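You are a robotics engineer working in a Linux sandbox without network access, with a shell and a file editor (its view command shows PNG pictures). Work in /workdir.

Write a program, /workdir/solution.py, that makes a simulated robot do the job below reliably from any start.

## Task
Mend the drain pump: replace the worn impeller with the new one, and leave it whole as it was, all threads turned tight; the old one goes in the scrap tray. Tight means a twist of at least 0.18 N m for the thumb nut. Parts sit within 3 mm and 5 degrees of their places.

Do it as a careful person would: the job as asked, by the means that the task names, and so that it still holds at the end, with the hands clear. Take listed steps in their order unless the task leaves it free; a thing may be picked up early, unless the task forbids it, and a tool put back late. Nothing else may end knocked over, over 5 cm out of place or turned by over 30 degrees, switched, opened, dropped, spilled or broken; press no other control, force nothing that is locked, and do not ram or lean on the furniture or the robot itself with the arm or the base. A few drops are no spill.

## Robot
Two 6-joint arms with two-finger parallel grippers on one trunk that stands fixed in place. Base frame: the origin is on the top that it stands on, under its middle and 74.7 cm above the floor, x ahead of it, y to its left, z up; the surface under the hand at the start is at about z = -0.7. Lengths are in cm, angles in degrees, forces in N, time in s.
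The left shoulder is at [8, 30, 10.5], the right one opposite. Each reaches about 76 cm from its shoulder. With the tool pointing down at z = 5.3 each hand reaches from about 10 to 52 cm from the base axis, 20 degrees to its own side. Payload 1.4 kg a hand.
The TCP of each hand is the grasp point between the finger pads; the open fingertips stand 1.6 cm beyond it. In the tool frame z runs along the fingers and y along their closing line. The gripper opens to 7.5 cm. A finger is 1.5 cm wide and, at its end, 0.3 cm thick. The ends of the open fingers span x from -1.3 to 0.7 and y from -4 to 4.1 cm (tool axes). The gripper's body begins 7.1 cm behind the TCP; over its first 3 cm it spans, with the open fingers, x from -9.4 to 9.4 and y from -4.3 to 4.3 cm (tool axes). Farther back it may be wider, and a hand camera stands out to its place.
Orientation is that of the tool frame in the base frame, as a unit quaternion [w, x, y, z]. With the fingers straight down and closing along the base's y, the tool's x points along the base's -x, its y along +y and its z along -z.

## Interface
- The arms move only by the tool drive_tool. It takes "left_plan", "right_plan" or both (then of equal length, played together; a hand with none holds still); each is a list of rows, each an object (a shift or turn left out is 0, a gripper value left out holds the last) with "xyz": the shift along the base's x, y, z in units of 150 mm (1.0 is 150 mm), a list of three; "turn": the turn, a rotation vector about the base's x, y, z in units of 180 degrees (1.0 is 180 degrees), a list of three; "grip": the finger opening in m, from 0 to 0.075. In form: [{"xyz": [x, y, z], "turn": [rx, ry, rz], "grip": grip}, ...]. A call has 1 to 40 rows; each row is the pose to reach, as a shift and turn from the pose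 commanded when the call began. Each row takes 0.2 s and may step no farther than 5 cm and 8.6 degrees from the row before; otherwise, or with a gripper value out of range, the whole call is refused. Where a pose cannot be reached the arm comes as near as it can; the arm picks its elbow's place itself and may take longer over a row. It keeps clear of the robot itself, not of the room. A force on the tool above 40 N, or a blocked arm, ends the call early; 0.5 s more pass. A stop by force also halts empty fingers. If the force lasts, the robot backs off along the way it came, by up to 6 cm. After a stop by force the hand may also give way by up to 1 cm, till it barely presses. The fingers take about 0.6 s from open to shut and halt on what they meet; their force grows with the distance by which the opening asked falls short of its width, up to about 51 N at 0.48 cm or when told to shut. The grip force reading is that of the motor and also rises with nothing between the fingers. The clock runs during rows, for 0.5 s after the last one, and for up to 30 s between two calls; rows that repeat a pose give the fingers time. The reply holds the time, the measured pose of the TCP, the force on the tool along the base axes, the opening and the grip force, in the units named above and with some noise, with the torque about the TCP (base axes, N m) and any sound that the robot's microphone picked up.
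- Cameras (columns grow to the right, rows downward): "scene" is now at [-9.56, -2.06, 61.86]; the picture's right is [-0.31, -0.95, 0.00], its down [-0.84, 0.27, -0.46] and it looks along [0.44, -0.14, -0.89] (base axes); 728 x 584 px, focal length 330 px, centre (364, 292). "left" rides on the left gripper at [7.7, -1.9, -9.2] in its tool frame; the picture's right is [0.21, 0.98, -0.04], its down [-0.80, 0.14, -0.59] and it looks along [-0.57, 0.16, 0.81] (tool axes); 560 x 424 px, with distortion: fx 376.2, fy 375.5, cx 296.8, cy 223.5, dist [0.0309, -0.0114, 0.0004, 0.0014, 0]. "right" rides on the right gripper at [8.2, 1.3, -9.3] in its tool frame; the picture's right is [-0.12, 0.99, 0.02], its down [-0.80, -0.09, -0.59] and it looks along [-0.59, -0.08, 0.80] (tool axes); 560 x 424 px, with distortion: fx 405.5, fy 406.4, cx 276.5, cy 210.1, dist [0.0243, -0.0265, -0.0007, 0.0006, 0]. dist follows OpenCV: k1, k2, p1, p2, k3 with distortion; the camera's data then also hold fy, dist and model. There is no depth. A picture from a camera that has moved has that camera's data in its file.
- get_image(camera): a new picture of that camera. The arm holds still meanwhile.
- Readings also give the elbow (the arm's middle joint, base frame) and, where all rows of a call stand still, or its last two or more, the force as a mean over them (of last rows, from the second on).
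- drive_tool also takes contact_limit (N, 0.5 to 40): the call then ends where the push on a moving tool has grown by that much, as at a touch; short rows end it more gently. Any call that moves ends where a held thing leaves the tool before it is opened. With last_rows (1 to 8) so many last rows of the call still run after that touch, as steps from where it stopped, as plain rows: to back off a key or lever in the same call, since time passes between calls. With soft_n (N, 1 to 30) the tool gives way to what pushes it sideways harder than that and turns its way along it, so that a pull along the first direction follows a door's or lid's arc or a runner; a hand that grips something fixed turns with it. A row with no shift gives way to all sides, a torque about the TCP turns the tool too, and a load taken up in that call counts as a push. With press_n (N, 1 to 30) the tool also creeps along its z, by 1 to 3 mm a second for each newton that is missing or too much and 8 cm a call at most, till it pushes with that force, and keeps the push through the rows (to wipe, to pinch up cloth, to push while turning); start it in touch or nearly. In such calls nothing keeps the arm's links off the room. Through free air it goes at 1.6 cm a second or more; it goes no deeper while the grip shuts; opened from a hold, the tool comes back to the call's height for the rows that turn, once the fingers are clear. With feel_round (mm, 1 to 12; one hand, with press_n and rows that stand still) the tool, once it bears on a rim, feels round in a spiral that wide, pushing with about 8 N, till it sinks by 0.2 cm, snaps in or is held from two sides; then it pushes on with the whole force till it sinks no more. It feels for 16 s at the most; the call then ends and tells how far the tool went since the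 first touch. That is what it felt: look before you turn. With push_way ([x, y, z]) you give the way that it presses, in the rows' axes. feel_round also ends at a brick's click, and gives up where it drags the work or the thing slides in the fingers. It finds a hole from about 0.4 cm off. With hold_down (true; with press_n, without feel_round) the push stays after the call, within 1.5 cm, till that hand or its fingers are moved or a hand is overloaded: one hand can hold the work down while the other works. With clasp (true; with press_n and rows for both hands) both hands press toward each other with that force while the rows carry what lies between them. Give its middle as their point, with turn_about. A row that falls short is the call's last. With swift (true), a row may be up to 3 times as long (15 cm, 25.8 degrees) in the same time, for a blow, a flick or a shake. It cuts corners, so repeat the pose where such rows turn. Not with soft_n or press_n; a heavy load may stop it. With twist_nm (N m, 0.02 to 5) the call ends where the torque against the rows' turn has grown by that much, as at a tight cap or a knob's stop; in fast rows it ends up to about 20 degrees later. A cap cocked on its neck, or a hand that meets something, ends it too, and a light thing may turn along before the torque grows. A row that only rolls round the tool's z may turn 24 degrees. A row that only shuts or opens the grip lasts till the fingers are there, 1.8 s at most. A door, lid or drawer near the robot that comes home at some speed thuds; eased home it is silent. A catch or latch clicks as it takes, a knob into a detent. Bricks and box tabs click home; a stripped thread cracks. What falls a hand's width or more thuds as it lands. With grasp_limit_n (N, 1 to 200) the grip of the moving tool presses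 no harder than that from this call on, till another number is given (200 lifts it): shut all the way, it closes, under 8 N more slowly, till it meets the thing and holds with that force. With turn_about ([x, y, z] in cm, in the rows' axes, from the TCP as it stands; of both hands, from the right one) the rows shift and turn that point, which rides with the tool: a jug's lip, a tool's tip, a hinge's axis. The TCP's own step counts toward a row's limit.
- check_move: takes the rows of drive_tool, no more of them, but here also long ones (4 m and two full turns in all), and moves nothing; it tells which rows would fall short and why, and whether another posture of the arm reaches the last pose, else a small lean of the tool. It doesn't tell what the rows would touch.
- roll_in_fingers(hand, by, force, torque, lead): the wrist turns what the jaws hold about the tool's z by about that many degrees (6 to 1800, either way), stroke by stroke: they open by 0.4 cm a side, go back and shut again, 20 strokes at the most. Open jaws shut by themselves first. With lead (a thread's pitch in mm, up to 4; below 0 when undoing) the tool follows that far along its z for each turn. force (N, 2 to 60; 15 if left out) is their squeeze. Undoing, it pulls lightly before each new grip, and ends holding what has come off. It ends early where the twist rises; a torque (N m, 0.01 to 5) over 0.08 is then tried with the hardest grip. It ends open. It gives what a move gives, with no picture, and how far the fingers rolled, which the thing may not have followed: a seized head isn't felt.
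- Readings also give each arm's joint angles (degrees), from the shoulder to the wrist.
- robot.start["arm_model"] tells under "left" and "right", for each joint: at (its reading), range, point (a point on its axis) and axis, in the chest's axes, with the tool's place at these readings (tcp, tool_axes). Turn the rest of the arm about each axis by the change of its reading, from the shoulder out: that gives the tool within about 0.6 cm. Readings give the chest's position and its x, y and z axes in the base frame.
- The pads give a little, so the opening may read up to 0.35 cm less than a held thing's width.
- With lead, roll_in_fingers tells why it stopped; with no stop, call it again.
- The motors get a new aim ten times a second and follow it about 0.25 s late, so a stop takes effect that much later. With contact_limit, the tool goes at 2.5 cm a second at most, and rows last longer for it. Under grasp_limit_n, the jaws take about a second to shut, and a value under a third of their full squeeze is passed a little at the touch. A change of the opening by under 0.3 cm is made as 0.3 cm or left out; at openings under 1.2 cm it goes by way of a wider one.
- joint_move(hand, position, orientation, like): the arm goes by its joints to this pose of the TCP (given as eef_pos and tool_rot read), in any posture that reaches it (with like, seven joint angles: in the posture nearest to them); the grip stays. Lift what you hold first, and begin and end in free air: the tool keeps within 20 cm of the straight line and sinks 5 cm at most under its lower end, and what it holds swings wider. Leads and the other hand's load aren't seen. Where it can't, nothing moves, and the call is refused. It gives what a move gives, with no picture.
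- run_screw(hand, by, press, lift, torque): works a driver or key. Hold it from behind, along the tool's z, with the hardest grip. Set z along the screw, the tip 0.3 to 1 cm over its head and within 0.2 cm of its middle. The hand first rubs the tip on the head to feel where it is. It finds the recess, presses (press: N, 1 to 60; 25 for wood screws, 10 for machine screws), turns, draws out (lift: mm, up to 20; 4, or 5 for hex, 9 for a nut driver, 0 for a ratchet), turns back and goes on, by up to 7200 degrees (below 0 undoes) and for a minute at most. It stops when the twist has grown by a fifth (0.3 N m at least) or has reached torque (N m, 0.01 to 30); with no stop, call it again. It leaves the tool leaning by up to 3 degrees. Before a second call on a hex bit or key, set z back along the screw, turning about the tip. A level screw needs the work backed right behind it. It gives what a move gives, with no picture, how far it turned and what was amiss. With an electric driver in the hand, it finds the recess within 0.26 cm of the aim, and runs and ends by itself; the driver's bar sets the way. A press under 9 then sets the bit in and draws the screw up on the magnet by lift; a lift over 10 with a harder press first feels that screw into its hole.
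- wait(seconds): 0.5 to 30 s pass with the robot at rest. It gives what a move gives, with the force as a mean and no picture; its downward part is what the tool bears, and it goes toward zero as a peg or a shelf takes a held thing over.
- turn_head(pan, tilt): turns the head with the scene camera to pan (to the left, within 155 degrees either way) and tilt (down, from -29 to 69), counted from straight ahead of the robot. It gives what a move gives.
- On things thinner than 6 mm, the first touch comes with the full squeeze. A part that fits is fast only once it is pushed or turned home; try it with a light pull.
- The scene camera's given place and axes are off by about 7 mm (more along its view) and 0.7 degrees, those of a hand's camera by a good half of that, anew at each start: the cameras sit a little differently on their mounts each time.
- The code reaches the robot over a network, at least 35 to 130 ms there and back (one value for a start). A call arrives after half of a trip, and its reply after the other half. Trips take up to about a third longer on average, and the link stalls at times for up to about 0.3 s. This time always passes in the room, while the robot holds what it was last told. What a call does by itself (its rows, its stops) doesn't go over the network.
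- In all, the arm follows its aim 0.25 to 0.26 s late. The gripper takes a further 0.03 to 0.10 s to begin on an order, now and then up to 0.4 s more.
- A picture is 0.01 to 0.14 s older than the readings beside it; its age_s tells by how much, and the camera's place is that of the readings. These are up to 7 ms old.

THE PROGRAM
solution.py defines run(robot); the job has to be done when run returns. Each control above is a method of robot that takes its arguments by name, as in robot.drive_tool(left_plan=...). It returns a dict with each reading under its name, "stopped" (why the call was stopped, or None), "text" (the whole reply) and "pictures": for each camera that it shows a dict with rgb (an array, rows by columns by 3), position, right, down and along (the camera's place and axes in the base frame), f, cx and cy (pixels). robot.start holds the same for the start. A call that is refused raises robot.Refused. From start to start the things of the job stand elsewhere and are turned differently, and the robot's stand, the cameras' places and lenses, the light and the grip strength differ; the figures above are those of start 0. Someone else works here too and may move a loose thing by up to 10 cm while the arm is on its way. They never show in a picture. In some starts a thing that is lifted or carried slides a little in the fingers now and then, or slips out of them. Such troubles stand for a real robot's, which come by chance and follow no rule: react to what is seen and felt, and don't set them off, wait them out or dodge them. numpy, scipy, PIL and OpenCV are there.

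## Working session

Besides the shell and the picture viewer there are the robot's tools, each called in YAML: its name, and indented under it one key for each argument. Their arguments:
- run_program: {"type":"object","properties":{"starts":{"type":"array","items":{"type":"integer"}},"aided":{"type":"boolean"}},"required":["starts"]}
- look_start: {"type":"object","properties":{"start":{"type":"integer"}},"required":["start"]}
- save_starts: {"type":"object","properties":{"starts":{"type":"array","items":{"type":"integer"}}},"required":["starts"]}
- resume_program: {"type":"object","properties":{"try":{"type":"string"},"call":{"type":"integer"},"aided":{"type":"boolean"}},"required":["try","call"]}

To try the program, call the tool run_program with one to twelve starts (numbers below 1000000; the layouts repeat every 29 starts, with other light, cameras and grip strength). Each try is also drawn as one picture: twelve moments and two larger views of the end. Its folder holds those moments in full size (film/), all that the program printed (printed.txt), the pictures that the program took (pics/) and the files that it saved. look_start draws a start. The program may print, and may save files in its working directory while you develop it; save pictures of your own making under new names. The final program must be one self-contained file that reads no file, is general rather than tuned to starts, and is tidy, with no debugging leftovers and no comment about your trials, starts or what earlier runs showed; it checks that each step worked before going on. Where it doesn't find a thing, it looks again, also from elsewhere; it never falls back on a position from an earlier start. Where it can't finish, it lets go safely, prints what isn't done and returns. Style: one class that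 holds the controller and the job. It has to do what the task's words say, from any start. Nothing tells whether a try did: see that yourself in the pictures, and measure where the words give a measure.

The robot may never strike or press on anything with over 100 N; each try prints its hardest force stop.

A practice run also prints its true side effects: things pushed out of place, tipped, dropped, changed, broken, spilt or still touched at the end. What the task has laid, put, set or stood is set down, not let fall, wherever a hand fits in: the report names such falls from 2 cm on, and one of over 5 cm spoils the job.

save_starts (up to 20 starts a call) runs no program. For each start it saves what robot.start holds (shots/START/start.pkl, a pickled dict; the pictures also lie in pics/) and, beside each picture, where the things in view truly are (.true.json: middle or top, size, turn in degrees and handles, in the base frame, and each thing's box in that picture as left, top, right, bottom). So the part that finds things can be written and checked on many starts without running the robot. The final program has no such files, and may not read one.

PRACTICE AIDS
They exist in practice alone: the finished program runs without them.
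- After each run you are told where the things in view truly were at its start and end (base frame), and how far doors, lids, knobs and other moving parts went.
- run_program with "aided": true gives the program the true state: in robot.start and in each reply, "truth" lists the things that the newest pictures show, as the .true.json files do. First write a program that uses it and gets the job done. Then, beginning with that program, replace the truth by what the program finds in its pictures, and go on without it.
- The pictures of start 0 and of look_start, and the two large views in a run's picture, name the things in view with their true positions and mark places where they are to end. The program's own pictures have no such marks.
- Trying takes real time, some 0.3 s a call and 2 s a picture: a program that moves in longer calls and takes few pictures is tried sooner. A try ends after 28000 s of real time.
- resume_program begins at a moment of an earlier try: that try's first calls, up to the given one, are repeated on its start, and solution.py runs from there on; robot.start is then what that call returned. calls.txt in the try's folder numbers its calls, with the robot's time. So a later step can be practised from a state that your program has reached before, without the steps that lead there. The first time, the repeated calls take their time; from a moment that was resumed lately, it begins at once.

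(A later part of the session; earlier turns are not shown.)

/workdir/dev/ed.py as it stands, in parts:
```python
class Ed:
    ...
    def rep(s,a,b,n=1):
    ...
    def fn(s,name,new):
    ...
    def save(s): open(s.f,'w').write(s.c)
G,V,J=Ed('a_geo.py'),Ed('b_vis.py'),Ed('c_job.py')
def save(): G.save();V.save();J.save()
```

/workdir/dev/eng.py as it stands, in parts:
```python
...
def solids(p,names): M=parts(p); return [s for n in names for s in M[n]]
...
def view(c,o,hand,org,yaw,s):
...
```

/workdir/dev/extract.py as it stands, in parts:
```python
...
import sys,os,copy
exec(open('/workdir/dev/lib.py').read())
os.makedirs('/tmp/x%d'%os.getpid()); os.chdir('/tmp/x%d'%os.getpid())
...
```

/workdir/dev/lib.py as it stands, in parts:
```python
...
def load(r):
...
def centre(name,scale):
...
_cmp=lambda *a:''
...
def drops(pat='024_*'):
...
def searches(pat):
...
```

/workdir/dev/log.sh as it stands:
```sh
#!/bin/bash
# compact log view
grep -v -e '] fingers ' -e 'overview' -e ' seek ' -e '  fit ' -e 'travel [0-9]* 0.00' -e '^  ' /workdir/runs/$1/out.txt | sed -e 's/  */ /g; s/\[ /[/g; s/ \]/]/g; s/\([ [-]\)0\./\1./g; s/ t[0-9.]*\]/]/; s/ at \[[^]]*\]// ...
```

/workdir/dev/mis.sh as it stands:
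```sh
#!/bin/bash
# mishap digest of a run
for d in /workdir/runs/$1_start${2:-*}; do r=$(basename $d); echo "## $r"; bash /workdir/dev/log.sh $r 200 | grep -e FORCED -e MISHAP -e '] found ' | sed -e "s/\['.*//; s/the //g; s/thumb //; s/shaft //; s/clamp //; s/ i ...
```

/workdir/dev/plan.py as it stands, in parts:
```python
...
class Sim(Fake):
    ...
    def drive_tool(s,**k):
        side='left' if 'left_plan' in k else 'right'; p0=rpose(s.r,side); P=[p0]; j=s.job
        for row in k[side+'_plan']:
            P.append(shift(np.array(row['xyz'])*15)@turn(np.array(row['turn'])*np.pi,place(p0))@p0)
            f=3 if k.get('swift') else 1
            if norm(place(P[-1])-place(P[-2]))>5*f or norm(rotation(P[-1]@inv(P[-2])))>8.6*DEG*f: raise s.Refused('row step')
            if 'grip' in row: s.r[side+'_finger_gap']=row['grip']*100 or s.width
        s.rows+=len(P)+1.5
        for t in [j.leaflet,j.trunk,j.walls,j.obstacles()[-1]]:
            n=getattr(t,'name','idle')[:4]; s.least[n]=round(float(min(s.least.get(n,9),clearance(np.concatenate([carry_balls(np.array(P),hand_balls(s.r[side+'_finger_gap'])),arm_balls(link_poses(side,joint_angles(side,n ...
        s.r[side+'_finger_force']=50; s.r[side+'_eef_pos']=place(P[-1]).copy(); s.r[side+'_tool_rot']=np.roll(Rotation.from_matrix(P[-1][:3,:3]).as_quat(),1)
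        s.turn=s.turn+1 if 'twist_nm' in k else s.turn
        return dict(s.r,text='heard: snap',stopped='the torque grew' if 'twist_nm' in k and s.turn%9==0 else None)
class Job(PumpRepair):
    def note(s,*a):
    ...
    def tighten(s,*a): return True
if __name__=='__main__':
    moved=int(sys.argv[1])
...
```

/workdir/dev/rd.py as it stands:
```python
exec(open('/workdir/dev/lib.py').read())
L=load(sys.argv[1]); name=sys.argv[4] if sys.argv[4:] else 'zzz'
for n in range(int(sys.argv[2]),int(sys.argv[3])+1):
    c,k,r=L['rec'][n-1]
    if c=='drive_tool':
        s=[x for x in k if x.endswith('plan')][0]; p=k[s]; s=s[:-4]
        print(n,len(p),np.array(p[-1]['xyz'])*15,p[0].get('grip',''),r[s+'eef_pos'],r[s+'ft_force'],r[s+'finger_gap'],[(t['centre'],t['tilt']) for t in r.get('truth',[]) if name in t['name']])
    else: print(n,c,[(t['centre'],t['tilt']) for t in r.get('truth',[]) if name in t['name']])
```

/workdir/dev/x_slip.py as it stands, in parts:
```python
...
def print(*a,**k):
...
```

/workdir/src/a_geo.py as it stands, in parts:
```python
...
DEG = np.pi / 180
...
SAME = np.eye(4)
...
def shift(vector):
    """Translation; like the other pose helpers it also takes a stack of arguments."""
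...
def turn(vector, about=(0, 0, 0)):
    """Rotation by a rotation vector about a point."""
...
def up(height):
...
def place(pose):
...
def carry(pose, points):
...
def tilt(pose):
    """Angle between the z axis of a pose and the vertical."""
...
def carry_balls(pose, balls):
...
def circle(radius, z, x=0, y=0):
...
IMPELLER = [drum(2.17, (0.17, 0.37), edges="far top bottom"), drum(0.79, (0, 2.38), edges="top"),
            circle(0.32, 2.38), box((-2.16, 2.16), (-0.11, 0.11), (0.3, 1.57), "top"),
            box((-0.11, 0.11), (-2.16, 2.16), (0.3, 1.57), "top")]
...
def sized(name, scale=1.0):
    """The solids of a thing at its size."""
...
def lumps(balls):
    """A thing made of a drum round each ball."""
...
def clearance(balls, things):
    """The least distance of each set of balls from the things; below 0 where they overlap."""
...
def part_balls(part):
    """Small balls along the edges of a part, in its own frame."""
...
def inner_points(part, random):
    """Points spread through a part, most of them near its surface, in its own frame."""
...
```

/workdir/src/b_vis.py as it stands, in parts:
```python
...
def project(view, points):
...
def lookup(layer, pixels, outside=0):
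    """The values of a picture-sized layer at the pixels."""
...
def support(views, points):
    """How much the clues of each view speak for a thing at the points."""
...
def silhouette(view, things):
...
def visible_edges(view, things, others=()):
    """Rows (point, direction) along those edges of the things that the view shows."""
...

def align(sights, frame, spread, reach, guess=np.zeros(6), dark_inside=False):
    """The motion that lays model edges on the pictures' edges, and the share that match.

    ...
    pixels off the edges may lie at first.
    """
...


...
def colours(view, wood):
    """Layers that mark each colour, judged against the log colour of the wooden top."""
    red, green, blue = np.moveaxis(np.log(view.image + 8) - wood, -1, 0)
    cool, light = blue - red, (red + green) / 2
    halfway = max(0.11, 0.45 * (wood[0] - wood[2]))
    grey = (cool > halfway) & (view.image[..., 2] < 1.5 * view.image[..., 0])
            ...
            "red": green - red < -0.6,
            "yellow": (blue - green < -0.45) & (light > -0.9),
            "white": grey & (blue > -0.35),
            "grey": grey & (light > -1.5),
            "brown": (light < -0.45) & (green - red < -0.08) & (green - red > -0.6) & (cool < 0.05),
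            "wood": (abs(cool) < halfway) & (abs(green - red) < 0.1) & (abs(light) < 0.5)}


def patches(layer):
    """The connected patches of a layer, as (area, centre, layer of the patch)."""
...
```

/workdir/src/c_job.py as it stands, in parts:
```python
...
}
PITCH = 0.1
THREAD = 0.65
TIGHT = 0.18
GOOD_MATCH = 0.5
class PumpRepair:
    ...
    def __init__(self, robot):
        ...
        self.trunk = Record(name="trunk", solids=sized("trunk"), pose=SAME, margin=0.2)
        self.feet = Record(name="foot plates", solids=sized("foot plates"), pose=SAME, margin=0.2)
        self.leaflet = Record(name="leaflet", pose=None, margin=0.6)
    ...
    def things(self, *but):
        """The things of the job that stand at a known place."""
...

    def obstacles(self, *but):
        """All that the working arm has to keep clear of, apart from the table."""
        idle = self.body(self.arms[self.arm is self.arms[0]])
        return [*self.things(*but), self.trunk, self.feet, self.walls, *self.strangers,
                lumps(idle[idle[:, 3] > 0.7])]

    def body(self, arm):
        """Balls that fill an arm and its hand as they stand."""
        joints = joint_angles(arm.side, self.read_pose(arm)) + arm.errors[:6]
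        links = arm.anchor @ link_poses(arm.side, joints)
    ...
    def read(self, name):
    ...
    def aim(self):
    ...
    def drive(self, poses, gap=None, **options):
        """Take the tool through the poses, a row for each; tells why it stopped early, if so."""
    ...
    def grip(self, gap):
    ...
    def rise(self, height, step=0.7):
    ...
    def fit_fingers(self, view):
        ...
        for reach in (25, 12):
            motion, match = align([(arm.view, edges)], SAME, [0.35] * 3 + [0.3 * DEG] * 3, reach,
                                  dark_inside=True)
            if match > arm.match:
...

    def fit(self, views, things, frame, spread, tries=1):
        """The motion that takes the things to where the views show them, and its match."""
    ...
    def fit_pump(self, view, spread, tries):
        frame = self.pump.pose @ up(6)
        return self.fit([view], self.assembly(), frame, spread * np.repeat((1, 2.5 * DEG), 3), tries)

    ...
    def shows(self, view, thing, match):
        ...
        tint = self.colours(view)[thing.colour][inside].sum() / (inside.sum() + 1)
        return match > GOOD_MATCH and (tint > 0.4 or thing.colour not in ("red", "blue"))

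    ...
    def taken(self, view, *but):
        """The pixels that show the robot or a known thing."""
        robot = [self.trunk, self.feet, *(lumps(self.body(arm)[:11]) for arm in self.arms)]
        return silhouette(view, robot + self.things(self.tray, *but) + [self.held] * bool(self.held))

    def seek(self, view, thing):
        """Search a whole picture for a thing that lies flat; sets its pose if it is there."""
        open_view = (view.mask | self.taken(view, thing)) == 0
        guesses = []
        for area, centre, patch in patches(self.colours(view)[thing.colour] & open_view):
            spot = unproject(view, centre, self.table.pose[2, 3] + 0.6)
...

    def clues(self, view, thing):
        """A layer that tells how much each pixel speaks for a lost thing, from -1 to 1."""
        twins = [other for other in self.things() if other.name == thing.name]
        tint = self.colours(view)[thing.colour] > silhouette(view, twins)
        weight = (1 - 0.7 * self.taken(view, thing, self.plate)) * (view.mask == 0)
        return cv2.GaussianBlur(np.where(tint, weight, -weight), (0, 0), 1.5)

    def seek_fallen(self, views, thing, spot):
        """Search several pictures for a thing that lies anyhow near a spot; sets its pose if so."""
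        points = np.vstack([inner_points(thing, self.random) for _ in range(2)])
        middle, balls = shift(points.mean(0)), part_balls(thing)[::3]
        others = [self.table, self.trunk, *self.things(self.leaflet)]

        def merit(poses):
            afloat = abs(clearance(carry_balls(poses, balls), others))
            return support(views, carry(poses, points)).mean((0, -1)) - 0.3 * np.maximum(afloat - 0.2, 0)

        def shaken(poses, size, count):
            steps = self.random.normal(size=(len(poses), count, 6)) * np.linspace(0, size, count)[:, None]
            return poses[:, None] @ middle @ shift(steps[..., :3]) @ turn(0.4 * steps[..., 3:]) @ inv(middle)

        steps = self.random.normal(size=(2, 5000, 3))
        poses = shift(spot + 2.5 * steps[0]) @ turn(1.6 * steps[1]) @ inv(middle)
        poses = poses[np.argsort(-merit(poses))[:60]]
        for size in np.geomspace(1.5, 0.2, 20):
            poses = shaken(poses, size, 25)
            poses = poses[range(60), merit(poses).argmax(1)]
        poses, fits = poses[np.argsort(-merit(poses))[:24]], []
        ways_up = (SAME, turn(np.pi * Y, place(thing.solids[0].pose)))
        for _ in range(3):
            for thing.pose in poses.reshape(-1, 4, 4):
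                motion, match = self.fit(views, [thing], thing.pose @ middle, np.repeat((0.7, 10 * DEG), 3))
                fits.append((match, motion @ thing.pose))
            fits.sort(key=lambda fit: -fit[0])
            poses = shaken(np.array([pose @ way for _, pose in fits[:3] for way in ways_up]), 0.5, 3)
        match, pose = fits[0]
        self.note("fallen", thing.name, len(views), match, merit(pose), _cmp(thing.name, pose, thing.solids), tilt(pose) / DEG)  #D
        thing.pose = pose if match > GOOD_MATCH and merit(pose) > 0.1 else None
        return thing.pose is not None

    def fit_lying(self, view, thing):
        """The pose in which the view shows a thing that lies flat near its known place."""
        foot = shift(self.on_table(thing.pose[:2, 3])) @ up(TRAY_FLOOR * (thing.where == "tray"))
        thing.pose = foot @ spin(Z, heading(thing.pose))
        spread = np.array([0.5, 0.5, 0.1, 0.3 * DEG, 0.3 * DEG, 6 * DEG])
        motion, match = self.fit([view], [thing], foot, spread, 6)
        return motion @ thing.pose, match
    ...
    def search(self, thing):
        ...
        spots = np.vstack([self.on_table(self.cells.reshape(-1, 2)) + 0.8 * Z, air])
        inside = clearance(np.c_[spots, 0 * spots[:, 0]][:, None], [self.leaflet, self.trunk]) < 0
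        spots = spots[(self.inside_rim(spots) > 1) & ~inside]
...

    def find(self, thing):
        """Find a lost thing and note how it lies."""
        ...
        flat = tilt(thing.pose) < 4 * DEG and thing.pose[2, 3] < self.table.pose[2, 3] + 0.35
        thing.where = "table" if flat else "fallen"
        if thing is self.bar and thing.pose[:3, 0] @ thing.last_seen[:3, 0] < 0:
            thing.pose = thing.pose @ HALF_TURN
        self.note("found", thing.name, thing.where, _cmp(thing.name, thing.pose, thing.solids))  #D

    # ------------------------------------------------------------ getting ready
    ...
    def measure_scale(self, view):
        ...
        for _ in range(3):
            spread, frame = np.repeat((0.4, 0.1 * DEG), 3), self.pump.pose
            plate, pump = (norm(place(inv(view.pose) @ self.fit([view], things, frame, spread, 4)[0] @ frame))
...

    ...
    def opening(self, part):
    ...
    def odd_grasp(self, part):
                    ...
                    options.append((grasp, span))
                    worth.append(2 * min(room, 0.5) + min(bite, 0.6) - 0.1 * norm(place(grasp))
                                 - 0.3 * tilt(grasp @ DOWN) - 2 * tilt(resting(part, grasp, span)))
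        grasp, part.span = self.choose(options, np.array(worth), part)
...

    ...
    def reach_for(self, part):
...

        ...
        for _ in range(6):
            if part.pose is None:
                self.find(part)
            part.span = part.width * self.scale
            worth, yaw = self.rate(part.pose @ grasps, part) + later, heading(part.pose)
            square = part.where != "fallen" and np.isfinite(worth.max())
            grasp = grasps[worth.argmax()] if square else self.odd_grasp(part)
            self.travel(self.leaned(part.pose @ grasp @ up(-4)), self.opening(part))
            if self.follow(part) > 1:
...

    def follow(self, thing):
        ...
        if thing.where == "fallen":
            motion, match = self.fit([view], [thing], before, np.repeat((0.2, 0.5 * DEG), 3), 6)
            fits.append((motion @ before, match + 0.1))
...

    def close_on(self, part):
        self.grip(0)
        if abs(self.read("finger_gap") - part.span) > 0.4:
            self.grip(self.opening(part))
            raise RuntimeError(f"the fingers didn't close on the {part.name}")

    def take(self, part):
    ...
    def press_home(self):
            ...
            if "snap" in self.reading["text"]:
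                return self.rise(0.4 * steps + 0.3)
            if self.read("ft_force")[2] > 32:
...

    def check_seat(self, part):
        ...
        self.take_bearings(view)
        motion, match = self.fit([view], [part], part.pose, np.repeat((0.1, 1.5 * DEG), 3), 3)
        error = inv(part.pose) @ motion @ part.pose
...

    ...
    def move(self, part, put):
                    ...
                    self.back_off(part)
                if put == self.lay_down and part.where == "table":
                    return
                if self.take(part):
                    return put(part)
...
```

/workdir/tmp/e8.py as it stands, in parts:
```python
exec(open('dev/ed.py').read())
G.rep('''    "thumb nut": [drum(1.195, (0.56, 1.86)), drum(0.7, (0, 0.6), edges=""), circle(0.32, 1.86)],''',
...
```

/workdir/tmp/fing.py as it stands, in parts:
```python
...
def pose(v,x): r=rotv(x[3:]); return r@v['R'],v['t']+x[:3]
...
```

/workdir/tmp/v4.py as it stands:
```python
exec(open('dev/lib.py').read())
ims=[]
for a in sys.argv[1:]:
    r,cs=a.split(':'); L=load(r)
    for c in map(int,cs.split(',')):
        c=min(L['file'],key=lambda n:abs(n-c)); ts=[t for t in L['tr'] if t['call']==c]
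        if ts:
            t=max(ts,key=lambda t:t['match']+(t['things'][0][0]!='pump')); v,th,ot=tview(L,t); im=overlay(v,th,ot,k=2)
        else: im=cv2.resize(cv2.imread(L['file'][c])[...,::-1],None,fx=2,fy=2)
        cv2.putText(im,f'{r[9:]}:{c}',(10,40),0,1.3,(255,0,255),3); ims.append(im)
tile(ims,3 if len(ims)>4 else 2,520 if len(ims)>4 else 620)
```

View /workdir/tmp/s.png

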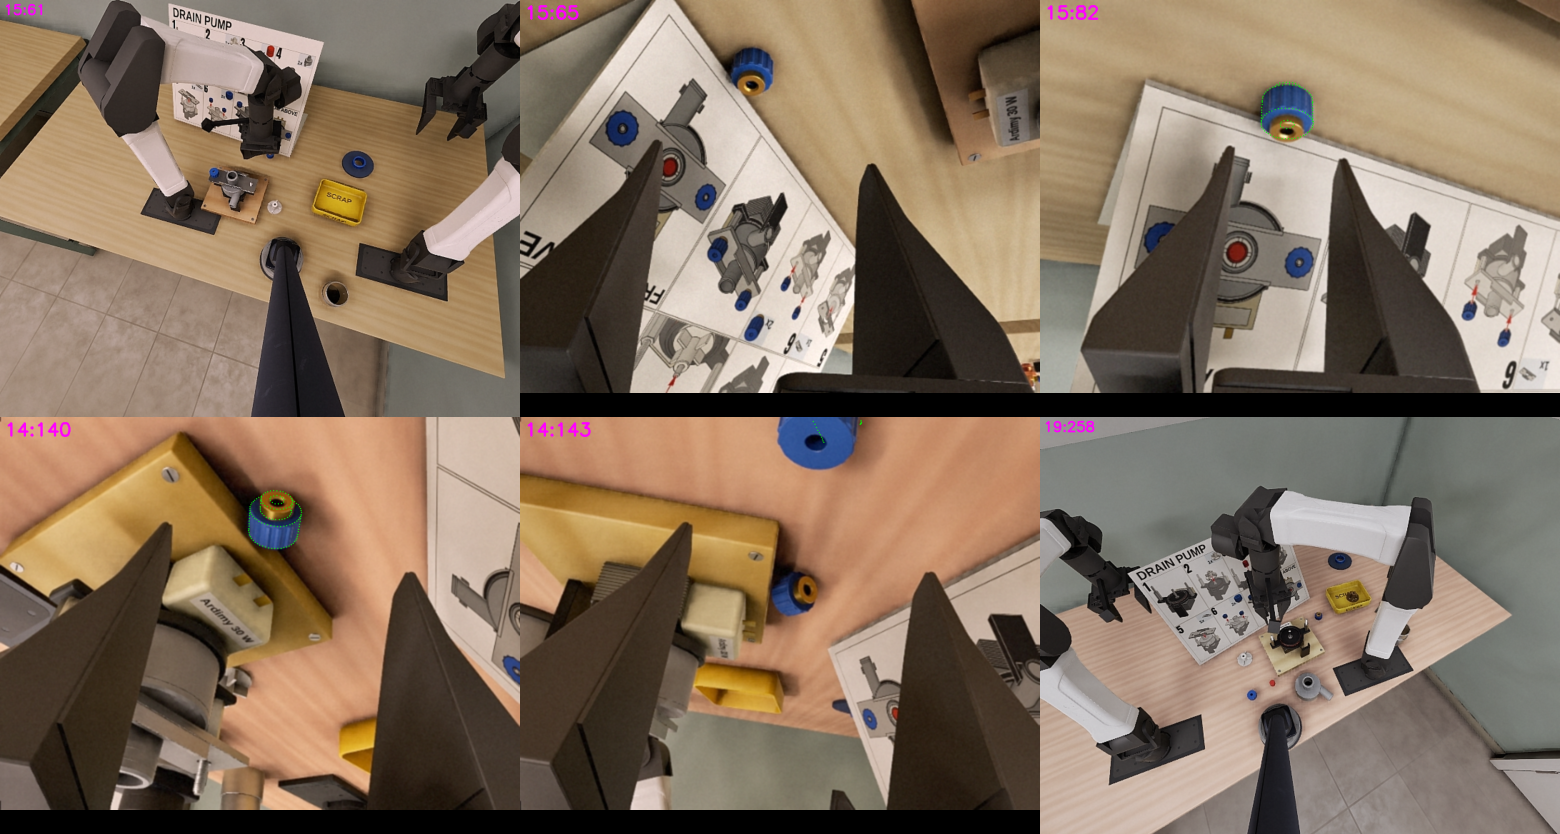

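```bash
cd /workdir && cat > dev/rng.sh <<'EOF'
#!/bin/bash
# rng.sh RUN FROM TO [width]
bash /workdir/dev/log.sh $1 ${4:-130} | awk -v a=$2 -v b=$3 '{n=substr($1,2)+0} n>=a&&n<=b' | head -${5:-40}
EOF
cat > tmp/e9.py <<'EOF'
exec(open('dev/ed.py').read())
V.rep('''            "brown": (light < -0.45) & (green - red < -0.08) & (green - red > -0.6) & (cool < 0.05),''',
'''            "brown": (light < -0.45) & (abs(green - red + 0.34) < 0.26) & (cool < 0.05) & ~sallow,''')
V.rep('''"yellow": (blue - green < -0.45) & (light > -0.9),''','''"yellow": sallow & (light > -0.9),''')
V.rep('''    cool, light = blue - red, (red + green) / 2
''','''    cool, light, sallow = blue - red, (red + green) / 2, blue - green < -0.45
''')
G.rep('''circle(0.32, 2.38), box''','''circle(0.32, 2.38), circle(0.32, 0), box''')
J.fn('clues','''
    def clues(self, view, thing):
        """A layer that tells how much each pixel speaks for a lost thing, from -1 to 1."""
        layers, taken = self.colours(view), self.taken(view, thing, self.plate)
        twins = [other for other in self.things() if other.name == thing.name]
        tint = layers[thing.colour] > silhouette(view, twins + self.strangers)
        doubtful = silhouette(view, [self.leaflet]) if thing.colour in VIVID else taken
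        clues = np.where(tint, 1 - 0.7 * doubtful, -0.3 - 0.7 * (layers["wood"] > taken))
        return cv2.GaussianBlur(clues * (view.mask == 0), (0, 0), 1.5)
''')
J.rep('''thing.colour not in ("red", "blue"))''','''thing.colour not in VIVID)''')
J.rep('''PITCH = 0.1
''','''VIVID = ("red", "blue")
PITCH = 0.1
''')
J.rep('''if abs(self.read("finger_gap") - part.span) > 0.4:''','''if abs(self.read("finger_gap") - part.span) > 0.25 + 0.12 * part.span:''')
J.rep('''        self.grip(self.opening(part))
        self.rise(part.free)
''','''        self.drive([up(0.35) @ self.aim()], self.opening(part))
        self.rise(part.free)
''')
J.rep('''self.rise(0.4 * steps + 0.3)''','''self.rise(0.4 * steps)''')
save()
EOF
python tmp/e9.py
cat > tmp/s2.py <<'EOF'
# collect ranked hypotheses for tuning
exec(open('dev/lib.py').read())
def cases():
    for r,j,part,views,T in searches('026_*'):
        if r.startswith('026/15') and 'nut' in part.name: T=dict(centre=[30.3,11.2,.6],tilt=180)
        if T is None or part is j.tray: continue
        yield r,j,part,views,T
    for r,j,part,views,T in drops(): yield r[:3]+'/'+r[9:],j,part,views,T
def hyps(self,views,thing,spot):
        points = np.vstack([inner_points(thing, self.random) for _ in range(2)])
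        middle, balls = shift(points.mean(0)), part_balls(thing)
        balls=balls[::1+len(balls)//40]
        others = [self.table, self.trunk, self.feet, *self.things(self.leaflet)]
        def parts(poses): return support(views, carry(poses, points)).mean((0, -1)), clearance(carry_balls(poses, balls), others)
        def merit(poses):
            a,b=parts(poses); return a-0.3*np.maximum(abs(b)-.2,0)
        def shaken(poses, size, count):
            steps = self.random.normal(size=(len(poses), count, 6)) * np.linspace(0, size, count)[:, None]
            return poses[:, None] @ middle @ shift(steps[..., :3]) @ turn(0.4 * steps[..., 3:]) @ inv(middle)
        steps = self.random.normal(size=(2, 5000, 3))
        poses = shift(spot + 2.5 * steps[0]) @ turn(1.6 * steps[1]) @ inv(middle)
        poses = poses[np.argsort(-merit(poses))[:60]]
        for size in np.geomspace(1.5, 0.2, 20):
            poses = shaken(poses, size, 25)
            poses = poses[range(60), merit(poses).argmax(1)]
        poses, fits = poses[np.argsort(-merit(poses))[:24]], []
        ways_up = (SAME, turn(np.pi * Y, place(thing.solids[0].pose)))
        for it in range(3):
            for thing.pose in poses.reshape(-1, 4, 4):
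                motion, match = self.fit(views, [thing], thing.pose @ middle, np.repeat((0.7, 10 * DEG), 3))
                thing.pose=motion@thing.pose
                n=sum(len(visible_edges(v,[thing],others[3:])) for v in views)
                fits.append(((match-.3)*n, thing.pose,match,n,*parts(thing.pose),it))
            fits.sort(key=lambda fit: -fit[0])
            poses = shaken(np.array([f[1] @ way for f in fits[:3] for way in ways_up]), 0.5, 3)
        return fits
if __name__=='__main__':
  out=[]
  for i,(r,j,part,views,T) in enumerate(cases()):
    if i%2!=int(sys.argv[1]): continue
    c=np.array(T['centre']); vs=[v for v in views if v.camera!='scene' and not lookup(v.mask,project(v,[c]),1)][:4]
    if len(vs)<4: continue
    for v in vs: j.reading=v.reading; v.clues=j.clues(v,part)
    F=hyps(j,vs,part,c+np.random.default_rng(i).normal(size=3))
    out.append((r,part.name,T['tilt'],np.array([(norm(carry(f[1],[centre(part.name,j.scale)])[0]-c),abs(tilt(f[1])/DEG-T['tilt']),*f[2:]) for f in F])))
  pickle.dump(out,open(f'tmp/hyp{sys.argv[1]}.pkl','wb'))
EOF
export OMP_NUM_THREADS=1; (python tmp/s2.py 0 > tmp/x1.out 2>&1 &) ; time python tmp/s2.py 1 2>&1 | tail -3; sleep 20; tail -3 tmp/x1.out
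```

```text
real	5m6.835s
user	4m32.222s
sys	0m0.627s
```

```bash
cd /workdir && cat > tmp/s3.py <<'EOF'
import pickle,numpy as np,itertools
np.set_printoptions(precision=2,suppress=True,linewidth=200)
D=sum((pickle.load(open(f'tmp/hyp{i}.pkl','rb')) for i in (0,1)),[])
def ok(A): return (A[:,0]<1.3)&(A[:,1]<15)
print(len(D),'reachable',sum(ok(A).any() for *_,A in D))
def sc(A,c,p,a,b): return (A[:,2]-c+a*(A[:,4]-.5)-b*np.maximum(abs(A[:,5])-.2,0))*A[:,3]**p
R=[]
for q in itertools.product((0,.15,.3,.4),(0,.3,.6,1),(0,.15,.3,.6),(0,.1,.3)):
    n=0;m=0
    for *_,A in D:
        s=sc(A,*q); o=ok(A); n+=o[s.argmax()]
        if o.any() and (~o).any(): m+=np.clip((s[o].max()-s[~o].max())/abs(s.max()),-.15,.15)
    R.append((int(n),round(float(m),2),q))
R.sort(reverse=True); print(R[:8]); print([r for r in R if r[2]==(0,0,0,0)])
q=R[0][2]
for r,name,t,A in sorted(D,key=lambda d:d[1]):
    s=sc(A,*q); o=ok(A); b=A[s.argmax()]
    if not o[s.argmax()] or b[2]<.55 or b[4]<.25: print(r,name[:5],t,'OK ' if o[s.argmax()] else 'BAD',b[:6],'|',A[o][s[o].argmax()][2:6] if o.any() and not o[s.argmax()] else '')
EOF
python tmp/s3.py
```

```text
58 reachable 57
[(52, 6.65, (0.4, 1, 0, 0)), (51, 6.5, (0.4, 1, 0, 0.1)), (51, 6.46, (0.15, 0.6, 0, 0)), (51, 6.42, (0.15, 0.6, 0, 0.1)), (51, 6.23, (0.15, 0.6, 0, 0.3)), (50, 6.58, (0.3, 1, 0, 0)), (50, 6.52, (0.3, 1, 0, 0.1)), (50, 6.41, (0.3, 0.6, 0, 0))]
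[(44, 3.3, (0, 0, 0, 0))]
024/9 clamp 0 OK  [   0.57    0.4     0.73 1347.      0.22   -0.06] | 
024/4 housi 0 BAD [ 10.85  48.2    0.31 759.     0.11   0.78] | 
024/5 housi 102 BAD [   2.42    0.2     0.52 1054.      0.54   -0.02] | [  0.2  965.     0.58  -0.15]
024/9 housi 75 BAD [   1.9     0.43    0.61 1071.      0.46    0.11] | [   0.53 1193.      0.5     0.17]
026/16@164 housi 90 OK  [   0.42    4.67    0.53 1145.      0.86   -0.08] | 
024/1 housi 105 BAD [  1.93  28.21   0.31 887.     0.42  -1.75] | [   0.17 1008.      0.37   -0.51]
024/15 housi 161 OK  [  0.53   7.09   0.49 832.     0.57  -0.49] | 
026/11@225 new i 0 OK  [  0.14   0.69   0.54 538.     0.67  -0.15] | 
026/2@340 new i 125 OK  [  0.61   5.75   0.49 437.     0.37   0.01] | 
026/15@357 shaft 180 OK  [ 0.21  3.75  0.8  70.   -0.03 -0.09] | 
026/20@126 thumb 90 BAD [  0.24  63.26   0.54 236.     0.12  -1.01] | [  0.46 260.     0.41  -0.65]
026/14@196 thumb 90 BAD [  0.68  86.96   0.51 413.     0.42   0.41] | [  0.49 365.     0.49   0.08]
026/15@60 thumb 180 OK  [  0.39   3.58   0.7  456.     0.16   0.16] | 
026/20@65 thumb 90 OK  [  0.59   2.29   0.48 231.     0.3   -1.33] | 
026/4@225 worn  0 OK  [  0.38   0.78   0.61 460.     0.15  -0.24] | 
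026/4@321 worn  0 OK  [  0.26   0.6    0.56 524.     0.18  -0.24] | 
026/4@386 worn  0 OK  [  0.36   1.17   0.61 519.     0.21  -0.24] | 
026/4@487 worn  0 OK  [  0.28   0.72   0.58 450.     0.18  -0.21] | 
026/16@255 worn  0 OK  [  0.47   0.54   0.54 543.     0.79  -0.18] | 
026/4@182 worn  0 OK  [  0.21   0.48   0.64 440.     0.16  -0.21] | 
026/4@268 worn  0 OK  [  0.28   0.16   0.6  510.     0.25  -0.27] | 
026/4@337 worn  0 OK  [  0.31   0.43   0.59 439.     0.17  -0.28] | 
026/4@430 worn  0 OK  [  0.26   2.92   0.6  515.     0.22  -0.21] | 
```

```bash
cd /workdir && python - <<'EOF'
s=open('tmp/s2.py').read()
s=s.replace('''                n=sum(len(visible_edges(v,[thing],others[3:])) for v in views)
                fits.append(((match-.3)*n, thing.pose,match,n,*parts(thing.pose),it))''','''                ns=[len(visible_edges(v,[thing],others[3:])) for v in views]; n=sum(ns)
                ms=[self.fit([v],[thing],thing.pose@middle,np.repeat((.15,.3*DEG),3))[1] for v in views]; m2=np.dot(ms,ns)/(n+1)
                fits.append(((m2-.4)*n, thing.pose,m2,n,*parts(thing.pose),it,match))''')
open('tmp/s2.py','w').write(s)
EOF
sed -i 's/(0,.15,.3,.4),(0,.3,.6,1)/(0,.3,.4,.45,.5),(0,.6,1)/; s/b\[2\]<.55/b[2]<.62/' tmp/s3.py
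export OMP_NUM_THREADS=1; (python tmp/s2.py 0 > tmp/x1.out 2>&1 &) ; python tmp/s2.py 1 2>&1 | tail -3; while pgrep -f tmp/s2.py >/dev/null; do sleep 3; [ $((i+=1)) -gt 15 ] && break; done; python tmp/s3.py
```

```text
65 reachable 62
[(58, 8.0, (0.45, 1, 0.15, 0.3)), (58, 8.0, (0.4, 1, 0.15, 0.3)), (58, 7.97, (0.45, 1, 0.15, 0.1)), (58, 7.9, (0.4, 1, 0.15, 0.1)), (58, 7.88, (0.4, 1, 0.3, 0.3)), (58, 7.73, (0.3, 0.6, 0.15, 0.3)), (57, 8.02, (0.45, 1, 0, 0.3)), (57, 8.02, (0.4, 1, 0, 0.3))]
[(44, 4.13, (0, 0, 0, 0))]
024/9 clamp 0 OK  [   0.57    0.4     0.79 1348.      0.15   -0.01] | 
024/4 housi 0 BAD [ 12.56 134.68   0.28 405.     0.2   -0.  ] | 
024/9 housi 75 BAD [   2.77    0.34    0.69 1084.      0.54    0.12] | [   0.62 1193.      0.5     0.18]
024/1 housi 105 BAD [   2.51   62.31    0.28 1212.      0.53   -0.31] | 
024/15 housi 161 BAD [  1.44   0.64   0.81 714.     0.55  -0.22] | [  0.79 714.     0.55  -0.17]
026/2@340 new i 125 OK  [  0.58   1.59   0.61 434.     0.3   -0.19] | 
026/19@257 new i 0 BAD [  3.05   0.84   0.72 547.     0.54   0.04] | 
026/15@357 shaft 180 BAD [ 0.29 80.19  0.68 82.    0.14 -0.2 ] | [ 0.65 71.   -0.03 -0.07]
026/20@126 thumb 90 OK  [  1.1    3.93   0.51 257.     0.39  -0.55] | 
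026/15@60 thumb 180 OK  [  0.39   3.39   0.76 456.     0.17   0.17] | 
026/20@65 thumb 90 BAD [  1.14  22.29   0.46 260.     0.37  -0.44] | [  0.46 243.     0.38  -1.  ]
026/4@225 worn  0 OK  [  0.41   3.19   0.61 467.     0.13  -0.21] | 
026/4@321 worn  0 OK  [  0.26   0.52   0.69 527.     0.18  -0.26] | 
026/4@386 worn  0 OK  [  0.35   0.71   0.68 512.     0.2   -0.22] | 
026/4@487 worn  0 OK  [  0.31   1.55   0.6  456.     0.19  -0.22] | 
026/4@182 worn  0 OK  [  0.21   0.53   0.68 435.     0.17  -0.28] | 
026/4@268 worn  0 OK  [  0.28   0.19   0.67 510.     0.23  -0.23] | 
026/4@337 worn  0 OK  [  0.3    0.48   0.66 442.     0.19  -0.24] | 
026/4@430 worn  0 OK  [  0.22   0.47   0.66 509.     0.22  -0.2 ] | /workdir/tmp/s3.py:12: RuntimeWarning: divide by zero encountered in scalar divide
  if o.any() and (~o).any(): m+=np.clip((s[o].max()-s[~o].max())/abs(s.max()),-.15,.15)
```

```bash
cd /workdir && cat > tmp/e10.py <<'EOF'
exec(open('dev/ed.py').read())
J.fn('seek_fallen','''
    def seek_fallen(self, views, thing, spot):
        """Search several pictures for a thing that lies anyhow near a spot; sets its pose if so."""
        points = np.vstack([inner_points(thing, self.random) for _ in range(2)])
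        middle, balls = shift(points.mean(0)), self.random.permutation(part_balls(thing))[:60]
        others = [self.table, self.trunk, self.feet, *self.things(self.leaflet)]

        def merit(poses):
            afloat = abs(clearance(carry_balls(poses, balls), others))
            return support(views, carry(poses, points)).mean((0, -1)) - 0.3 * np.maximum(afloat - 0.2, 0)

        def shaken(poses, size, count):
            steps = self.random.normal(size=(len(poses), count, 6)) * np.linspace(0, size, count)[:, None]
            return poses[:, None] @ middle @ shift(steps[..., :3]) @ turn(0.4 * steps[..., 3:]) @ inv(middle)

        def fitted(pose):
            thing.pose = pose
            thing.pose = pose = self.fit(views, [thing], pose @ middle, leeway(0.7, 10))[0] @ pose
            counts = np.array([len(visible_edges(view, [thing], others[3:])) + 1 for view in views])
            matches = [self.fit([view], [thing], pose @ middle, leeway(0.15, 0.3))[1] for view in views]
            match = np.average(matches, weights=counts)
            return (match + 0.3 * merit(pose) - 0.5) * counts.sum(), match, pose

        steps = self.random.normal(size=(2, 5000, 3))
        poses = shift(spot + 2.5 * steps[0]) @ turn(1.6 * steps[1]) @ inv(middle)
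        poses = poses[np.argsort(-merit(poses))[:60]]
        for size in np.geomspace(1.5, 0.2, 20):
            poses = shaken(poses, size, 25)
            poses = poses[range(60), merit(poses).argmax(1)]
        poses, fits = poses[np.argsort(-merit(poses))[:24]], []
        ways_up = (SAME, turn(np.pi * Y, place(thing.solids[0].pose)))
        for _ in range(3):
            fits = sorted([*fits, *map(fitted, poses.reshape(-1, 4, 4))], key=lambda fit: -fit[0])
            poses = shaken(np.array([fit[2] @ way for fit in fits[:3] for way in ways_up]), 0.5, 3)
        evidence, match, pose = fits[0]
        self.note("fallen", thing.name, len(views), evidence, match, merit(pose), _cmp(thing.name, pose, thing.solids))  #D
        thing.pose = pose if evidence > 20 and match > GOOD_MATCH and merit(pose) > 0.1 else None
        return thing.pose is not None
''')
J.rep('''[self.leaflet, self.trunk]) < 0''','''[self.leaflet, self.plate]) < 0''')
J.rep('''spread * np.repeat((1, 2.5 * DEG), 3)''','''leeway(spread, 2.5 * spread)''')
J.rep('''np.repeat((0.4, 0.1 * DEG), 3)''','''leeway(0.4, 0.1)''')
J.rep('''np.repeat((0.2, 0.5 * DEG), 3)''','''leeway(0.2, 0.5)''')
J.rep('''np.repeat((0.1, 1.5 * DEG), 3)''','''leeway(0.1, 1.5)''')
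J.rep('''[0.35] * 3 + [0.3 * DEG] * 3, reach,
                                  dark_inside=True)''','''leeway(0.35, 0.3), reach, dark_inside=True)''')
V.rep('''def align(sights''','''def leeway(length, degrees):
    """A spread for align that is the same along and about all axes."""
    return np.repeat((length, degrees * DEG), 3)


def align(sights''')
J.rep('''        robot = [self.trunk, self.feet, *(lumps(self.body(arm)[:11]) for arm in self.arms)]
        return silhouette(view, robot + self.things(self.tray, *but) + [self.held] * bool(self.held))''',
'''        robot = [self.trunk, self.feet, *(lumps(self.body(arm)[:11]) for arm in self.arms)]
        return silhouette(view, robot + self.things(self.tray, *but) + [self.held] * bool(self.held))''')
J.rep('''        thing.where = "table" if flat else "fallen"
''','''        thing.where = "table" if flat else "fallen"
        if thing is self.worn and self.tray.pose is not None:
            if (abs(carry(inv(self.tray.pose) @ thing.pose, part_balls(thing)[:, :3])) < (6.5, 5, 5)).all():
                thing.where = "tray"
''')
J.rep('''                if put == self.lay_down and part.where == "table":
                    return
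''','''                if part.pose is None:
                    self.find(part)
                elif put == self.lay_down and part.where == "table":
                    return
                if part.where == "tray":
                    return
''')
J.rep('''                    worth.append(2 * min(room, 0.5) + min(bite, 0.6) - 0.1 * norm(place(grasp))
''','''                    worth.append(2 * min(room, 0.5) + min(bite, 0.6) - 0.1 * norm(place(grasp)) - 0.1 * span
''')
save()
EOF
python tmp/e10.py; bash dev/rng.sh 026_start11 458 490 | cut -c1-110; python tmp/v4.py 026_start11:461,490,489,465
```

```text
[459] tight [.32, .36, .43, .43] 11
[462] seated thumb nut .82 [-.03 .02 -.08] [-.04 -1.95 -.01] err [.06 -.15 .17] yaw -100.4/-49.0 tilt .0/0
[462] === STEP thumb nut mount
[464] follow thumb nut .00 [. . .05] err [4.8 7.81 -9.22] yaw -.1/-49.0 tilt .0/0
[466] inspect thumb nut [28.5 22.5 .45] .00 1
[469] inspect thumb nut [35. -25.5 .45] 1.37 0
[472] inspect thumb nut [35. -31.5 .45] 2.51 1
[475] inspect thumb nut [35. -31.5 .45] 3.83 2
[478] inspect thumb nut [22.29 19.57 12.95] .00 0
[481] inspect thumb nut [23.49 17.82 6.95] -.00 3
[484] inspect thumb nut [34.5 -31.5 .45] 3.86 3
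[487] inspect thumb nut [25.89 14.33 2.45] -.00 3
[490] found thumb nut table err [12.94 -45.15 -9.2] yaw -.0/-49.0 tilt .0/0
[490] MISHAP there is no room for the hand at the thumb nut ['take', 'reach_for', 'odd_grasp', 'choose'] [26.8
```

View /workdir/tmp/s.png

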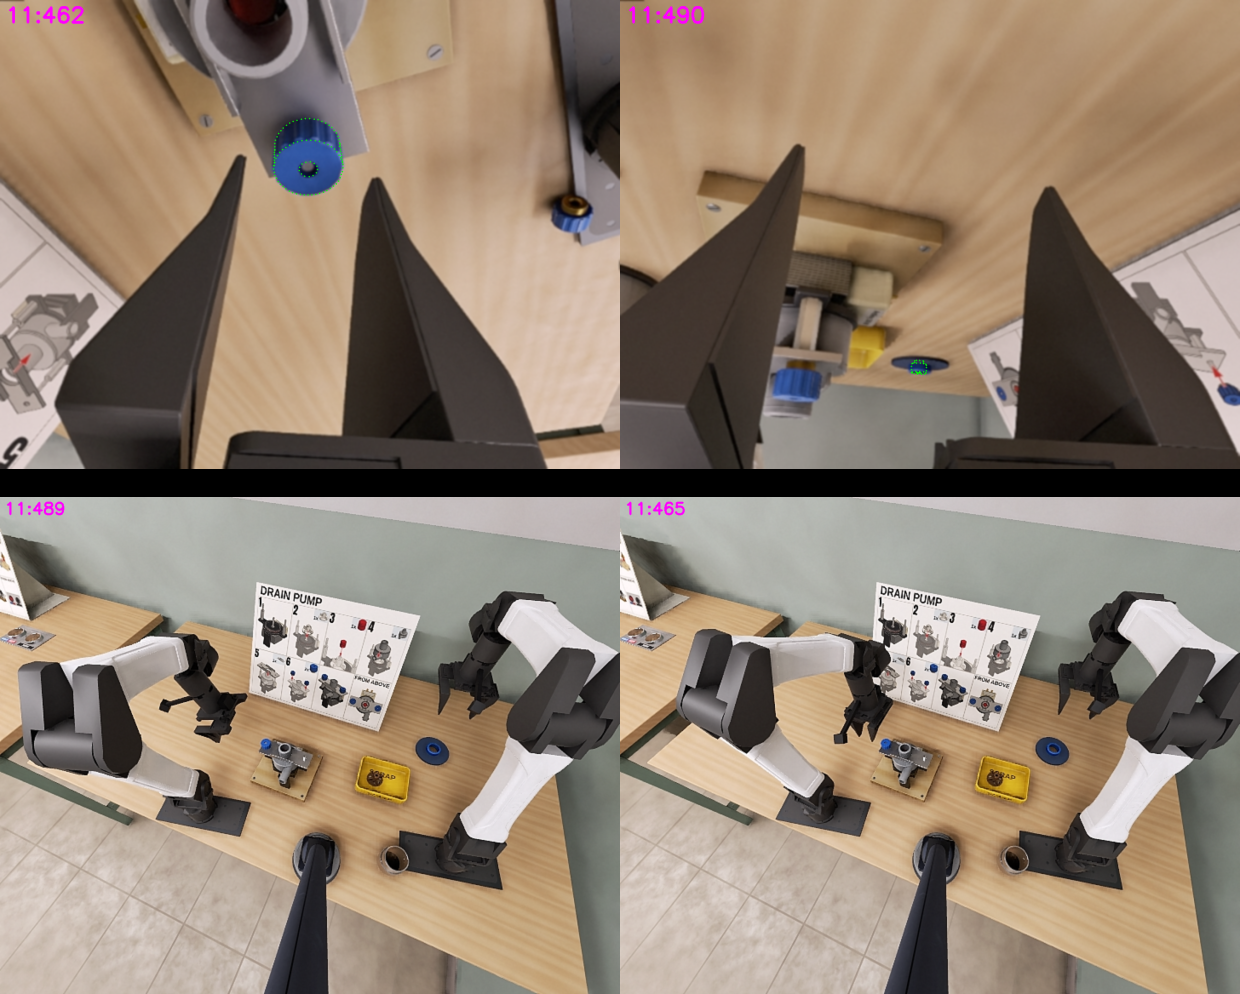

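```bash
cd /workdir && cat > tmp/e11.py <<'EOF'
exec(open('dev/ed.py').read())
J.fn('obstacles','''
    def obstacles(self, *but):
        """All that the working arm has to keep clear of, apart from the table."""
        idle = self.body(self.arms[self.arm is self.arms[0]])
        strangers = [stranger for stranger in self.strangers
                     if clearance(np.r_[place(stranger.pose), 1][None], self.things()) > 0]
        return [*self.things(*but), self.trunk, self.mast, self.feet, self.walls, *strangers,
                lumps(idle[idle[:, 3] > 0.7])]
''')
J.rep('''        self.feet = Record(''','''        self.mast = Record(name="mast", solids=sized("trunk")[2:3], pose=SAME, margin=2.5)
        self.feet = Record(''')
J.rep('''    def seek(self, view, thing):
''','''    def tint(self, view, thing):
        """The pixels that have a thing's colour and don't belong to a look-alike."""
        alike = [other for other in self.things(thing) if other.name == thing.name]
        alike += self.strangers * (thing.colour in VIVID)
        return self.colours(view)[thing.colour] > silhouette(view, alike)

    def seek(self, view, thing):
''')
J.rep('''patches(self.colours(view)[thing.colour] & open_view)''','''patches(self.tint(view, thing) & open_view)''')
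J.fn('clues','''
    def clues(self, view, thing):
        """A layer that tells how much each pixel speaks for a lost thing, from -1 to 1."""
        wood, taken = self.colours(view)["wood"], self.taken(view, thing, self.plate)
        doubtful = silhouette(view, [self.leaflet]) if thing.colour in VIVID else taken
        clues = np.where(self.tint(view, thing), 1 - 0.7 * doubtful, -0.3 - 0.7 * (wood > taken))
        return cv2.GaussianBlur(clues * (view.mask == 0), (0, 0), 1.5)
''')
save()
EOF
python tmp/e11.py; export OMP_NUM_THREADS=1
(python dev/plan.py 1 0 1 2 3 4 5 6 7 8 9 10 11 12 13 14 > tmp/p1.out 2>&1 &); timeout 560 python dev/plan.py -1 15 16 17 18 19 20 21 22 23 24 25 26 27 28 > tmp/p2.out 2>&1; sleep 15; cat tmp/p1.out tmp/p2.out | grep -v 'is mended' | sed -e 's/ [a-z]*([^)]*)//g' | cut -c1-150
```

```text
0 r 548s cpu9 idle1.9 | [14. 17.] S244 S240
1 r 560s cpu9  | [20.  1.] S252 S244
2 r 577s cpu11 leaf1.2 | [9. 5.] S252 S244
3 l 558s cpu10  | [17. 45.] S244 S256
4 r 557s cpu10 idle1.7 | [18. 15.] S248 S240
5 r 541s cpu9  | [ 21. -26.] S244 S248
6 r 563s cpu10  | S248 S244
7 l 528s cpu9 idle0.6 | [31. 11.] S240 S248
8 r 574s cpu10 leaf1.3 | [18. -3.] S252 S244
9 r 582s cpu12 leaf-0.5 | [20. -2.] S220 S248
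10 r 540s cpu10  | [ 22. -20.] S252 S252
11 l 538s cpu10  | [41. 25.] S240 S248
12 r 544s cpu10  | [ 19. -26.] S248 S244
13 r 535s cpu9  | [ 18. -32.] S244 S240
14 l 558s cpu10 leaf1.1 | [12. -4.] S248 S252
15 l 564s cpu10 idle-0.2 | [ 22. -21.] S248 S92
16 r 543s cpu9  | [ 33. -39.] S256 S248
17 r 560s cpu10  | [ 30. -46.] S248 S248
18 l 536s cpu9  | [21. -4.] S240 S252
19 r 552s cpu9  | [ 41. -30.] S244 S240
20 l 551s cpu10  | [ 35. -10.] S248 S256
21 r 585s cpu10  | [ 18. -46.] S252 S244
22 r 548s cpu12  | [ 31. -49.] S236 S248
23 r 542s cpu10  | [ 23. -56.] S260 S248
24 l 539s cpu9 idle-0.9 | [ 25. -22.] S244 S252
25 r 535s cpu9  | [ 36. -36.] S248 S240
26 l 541s cpu9  | [ 32. -16.] S240 S252
27 l 553s cpu10  | [30. -8.] S248 S252
28 r 555s cpu10  | [ 23. -41.] S248 S244
```

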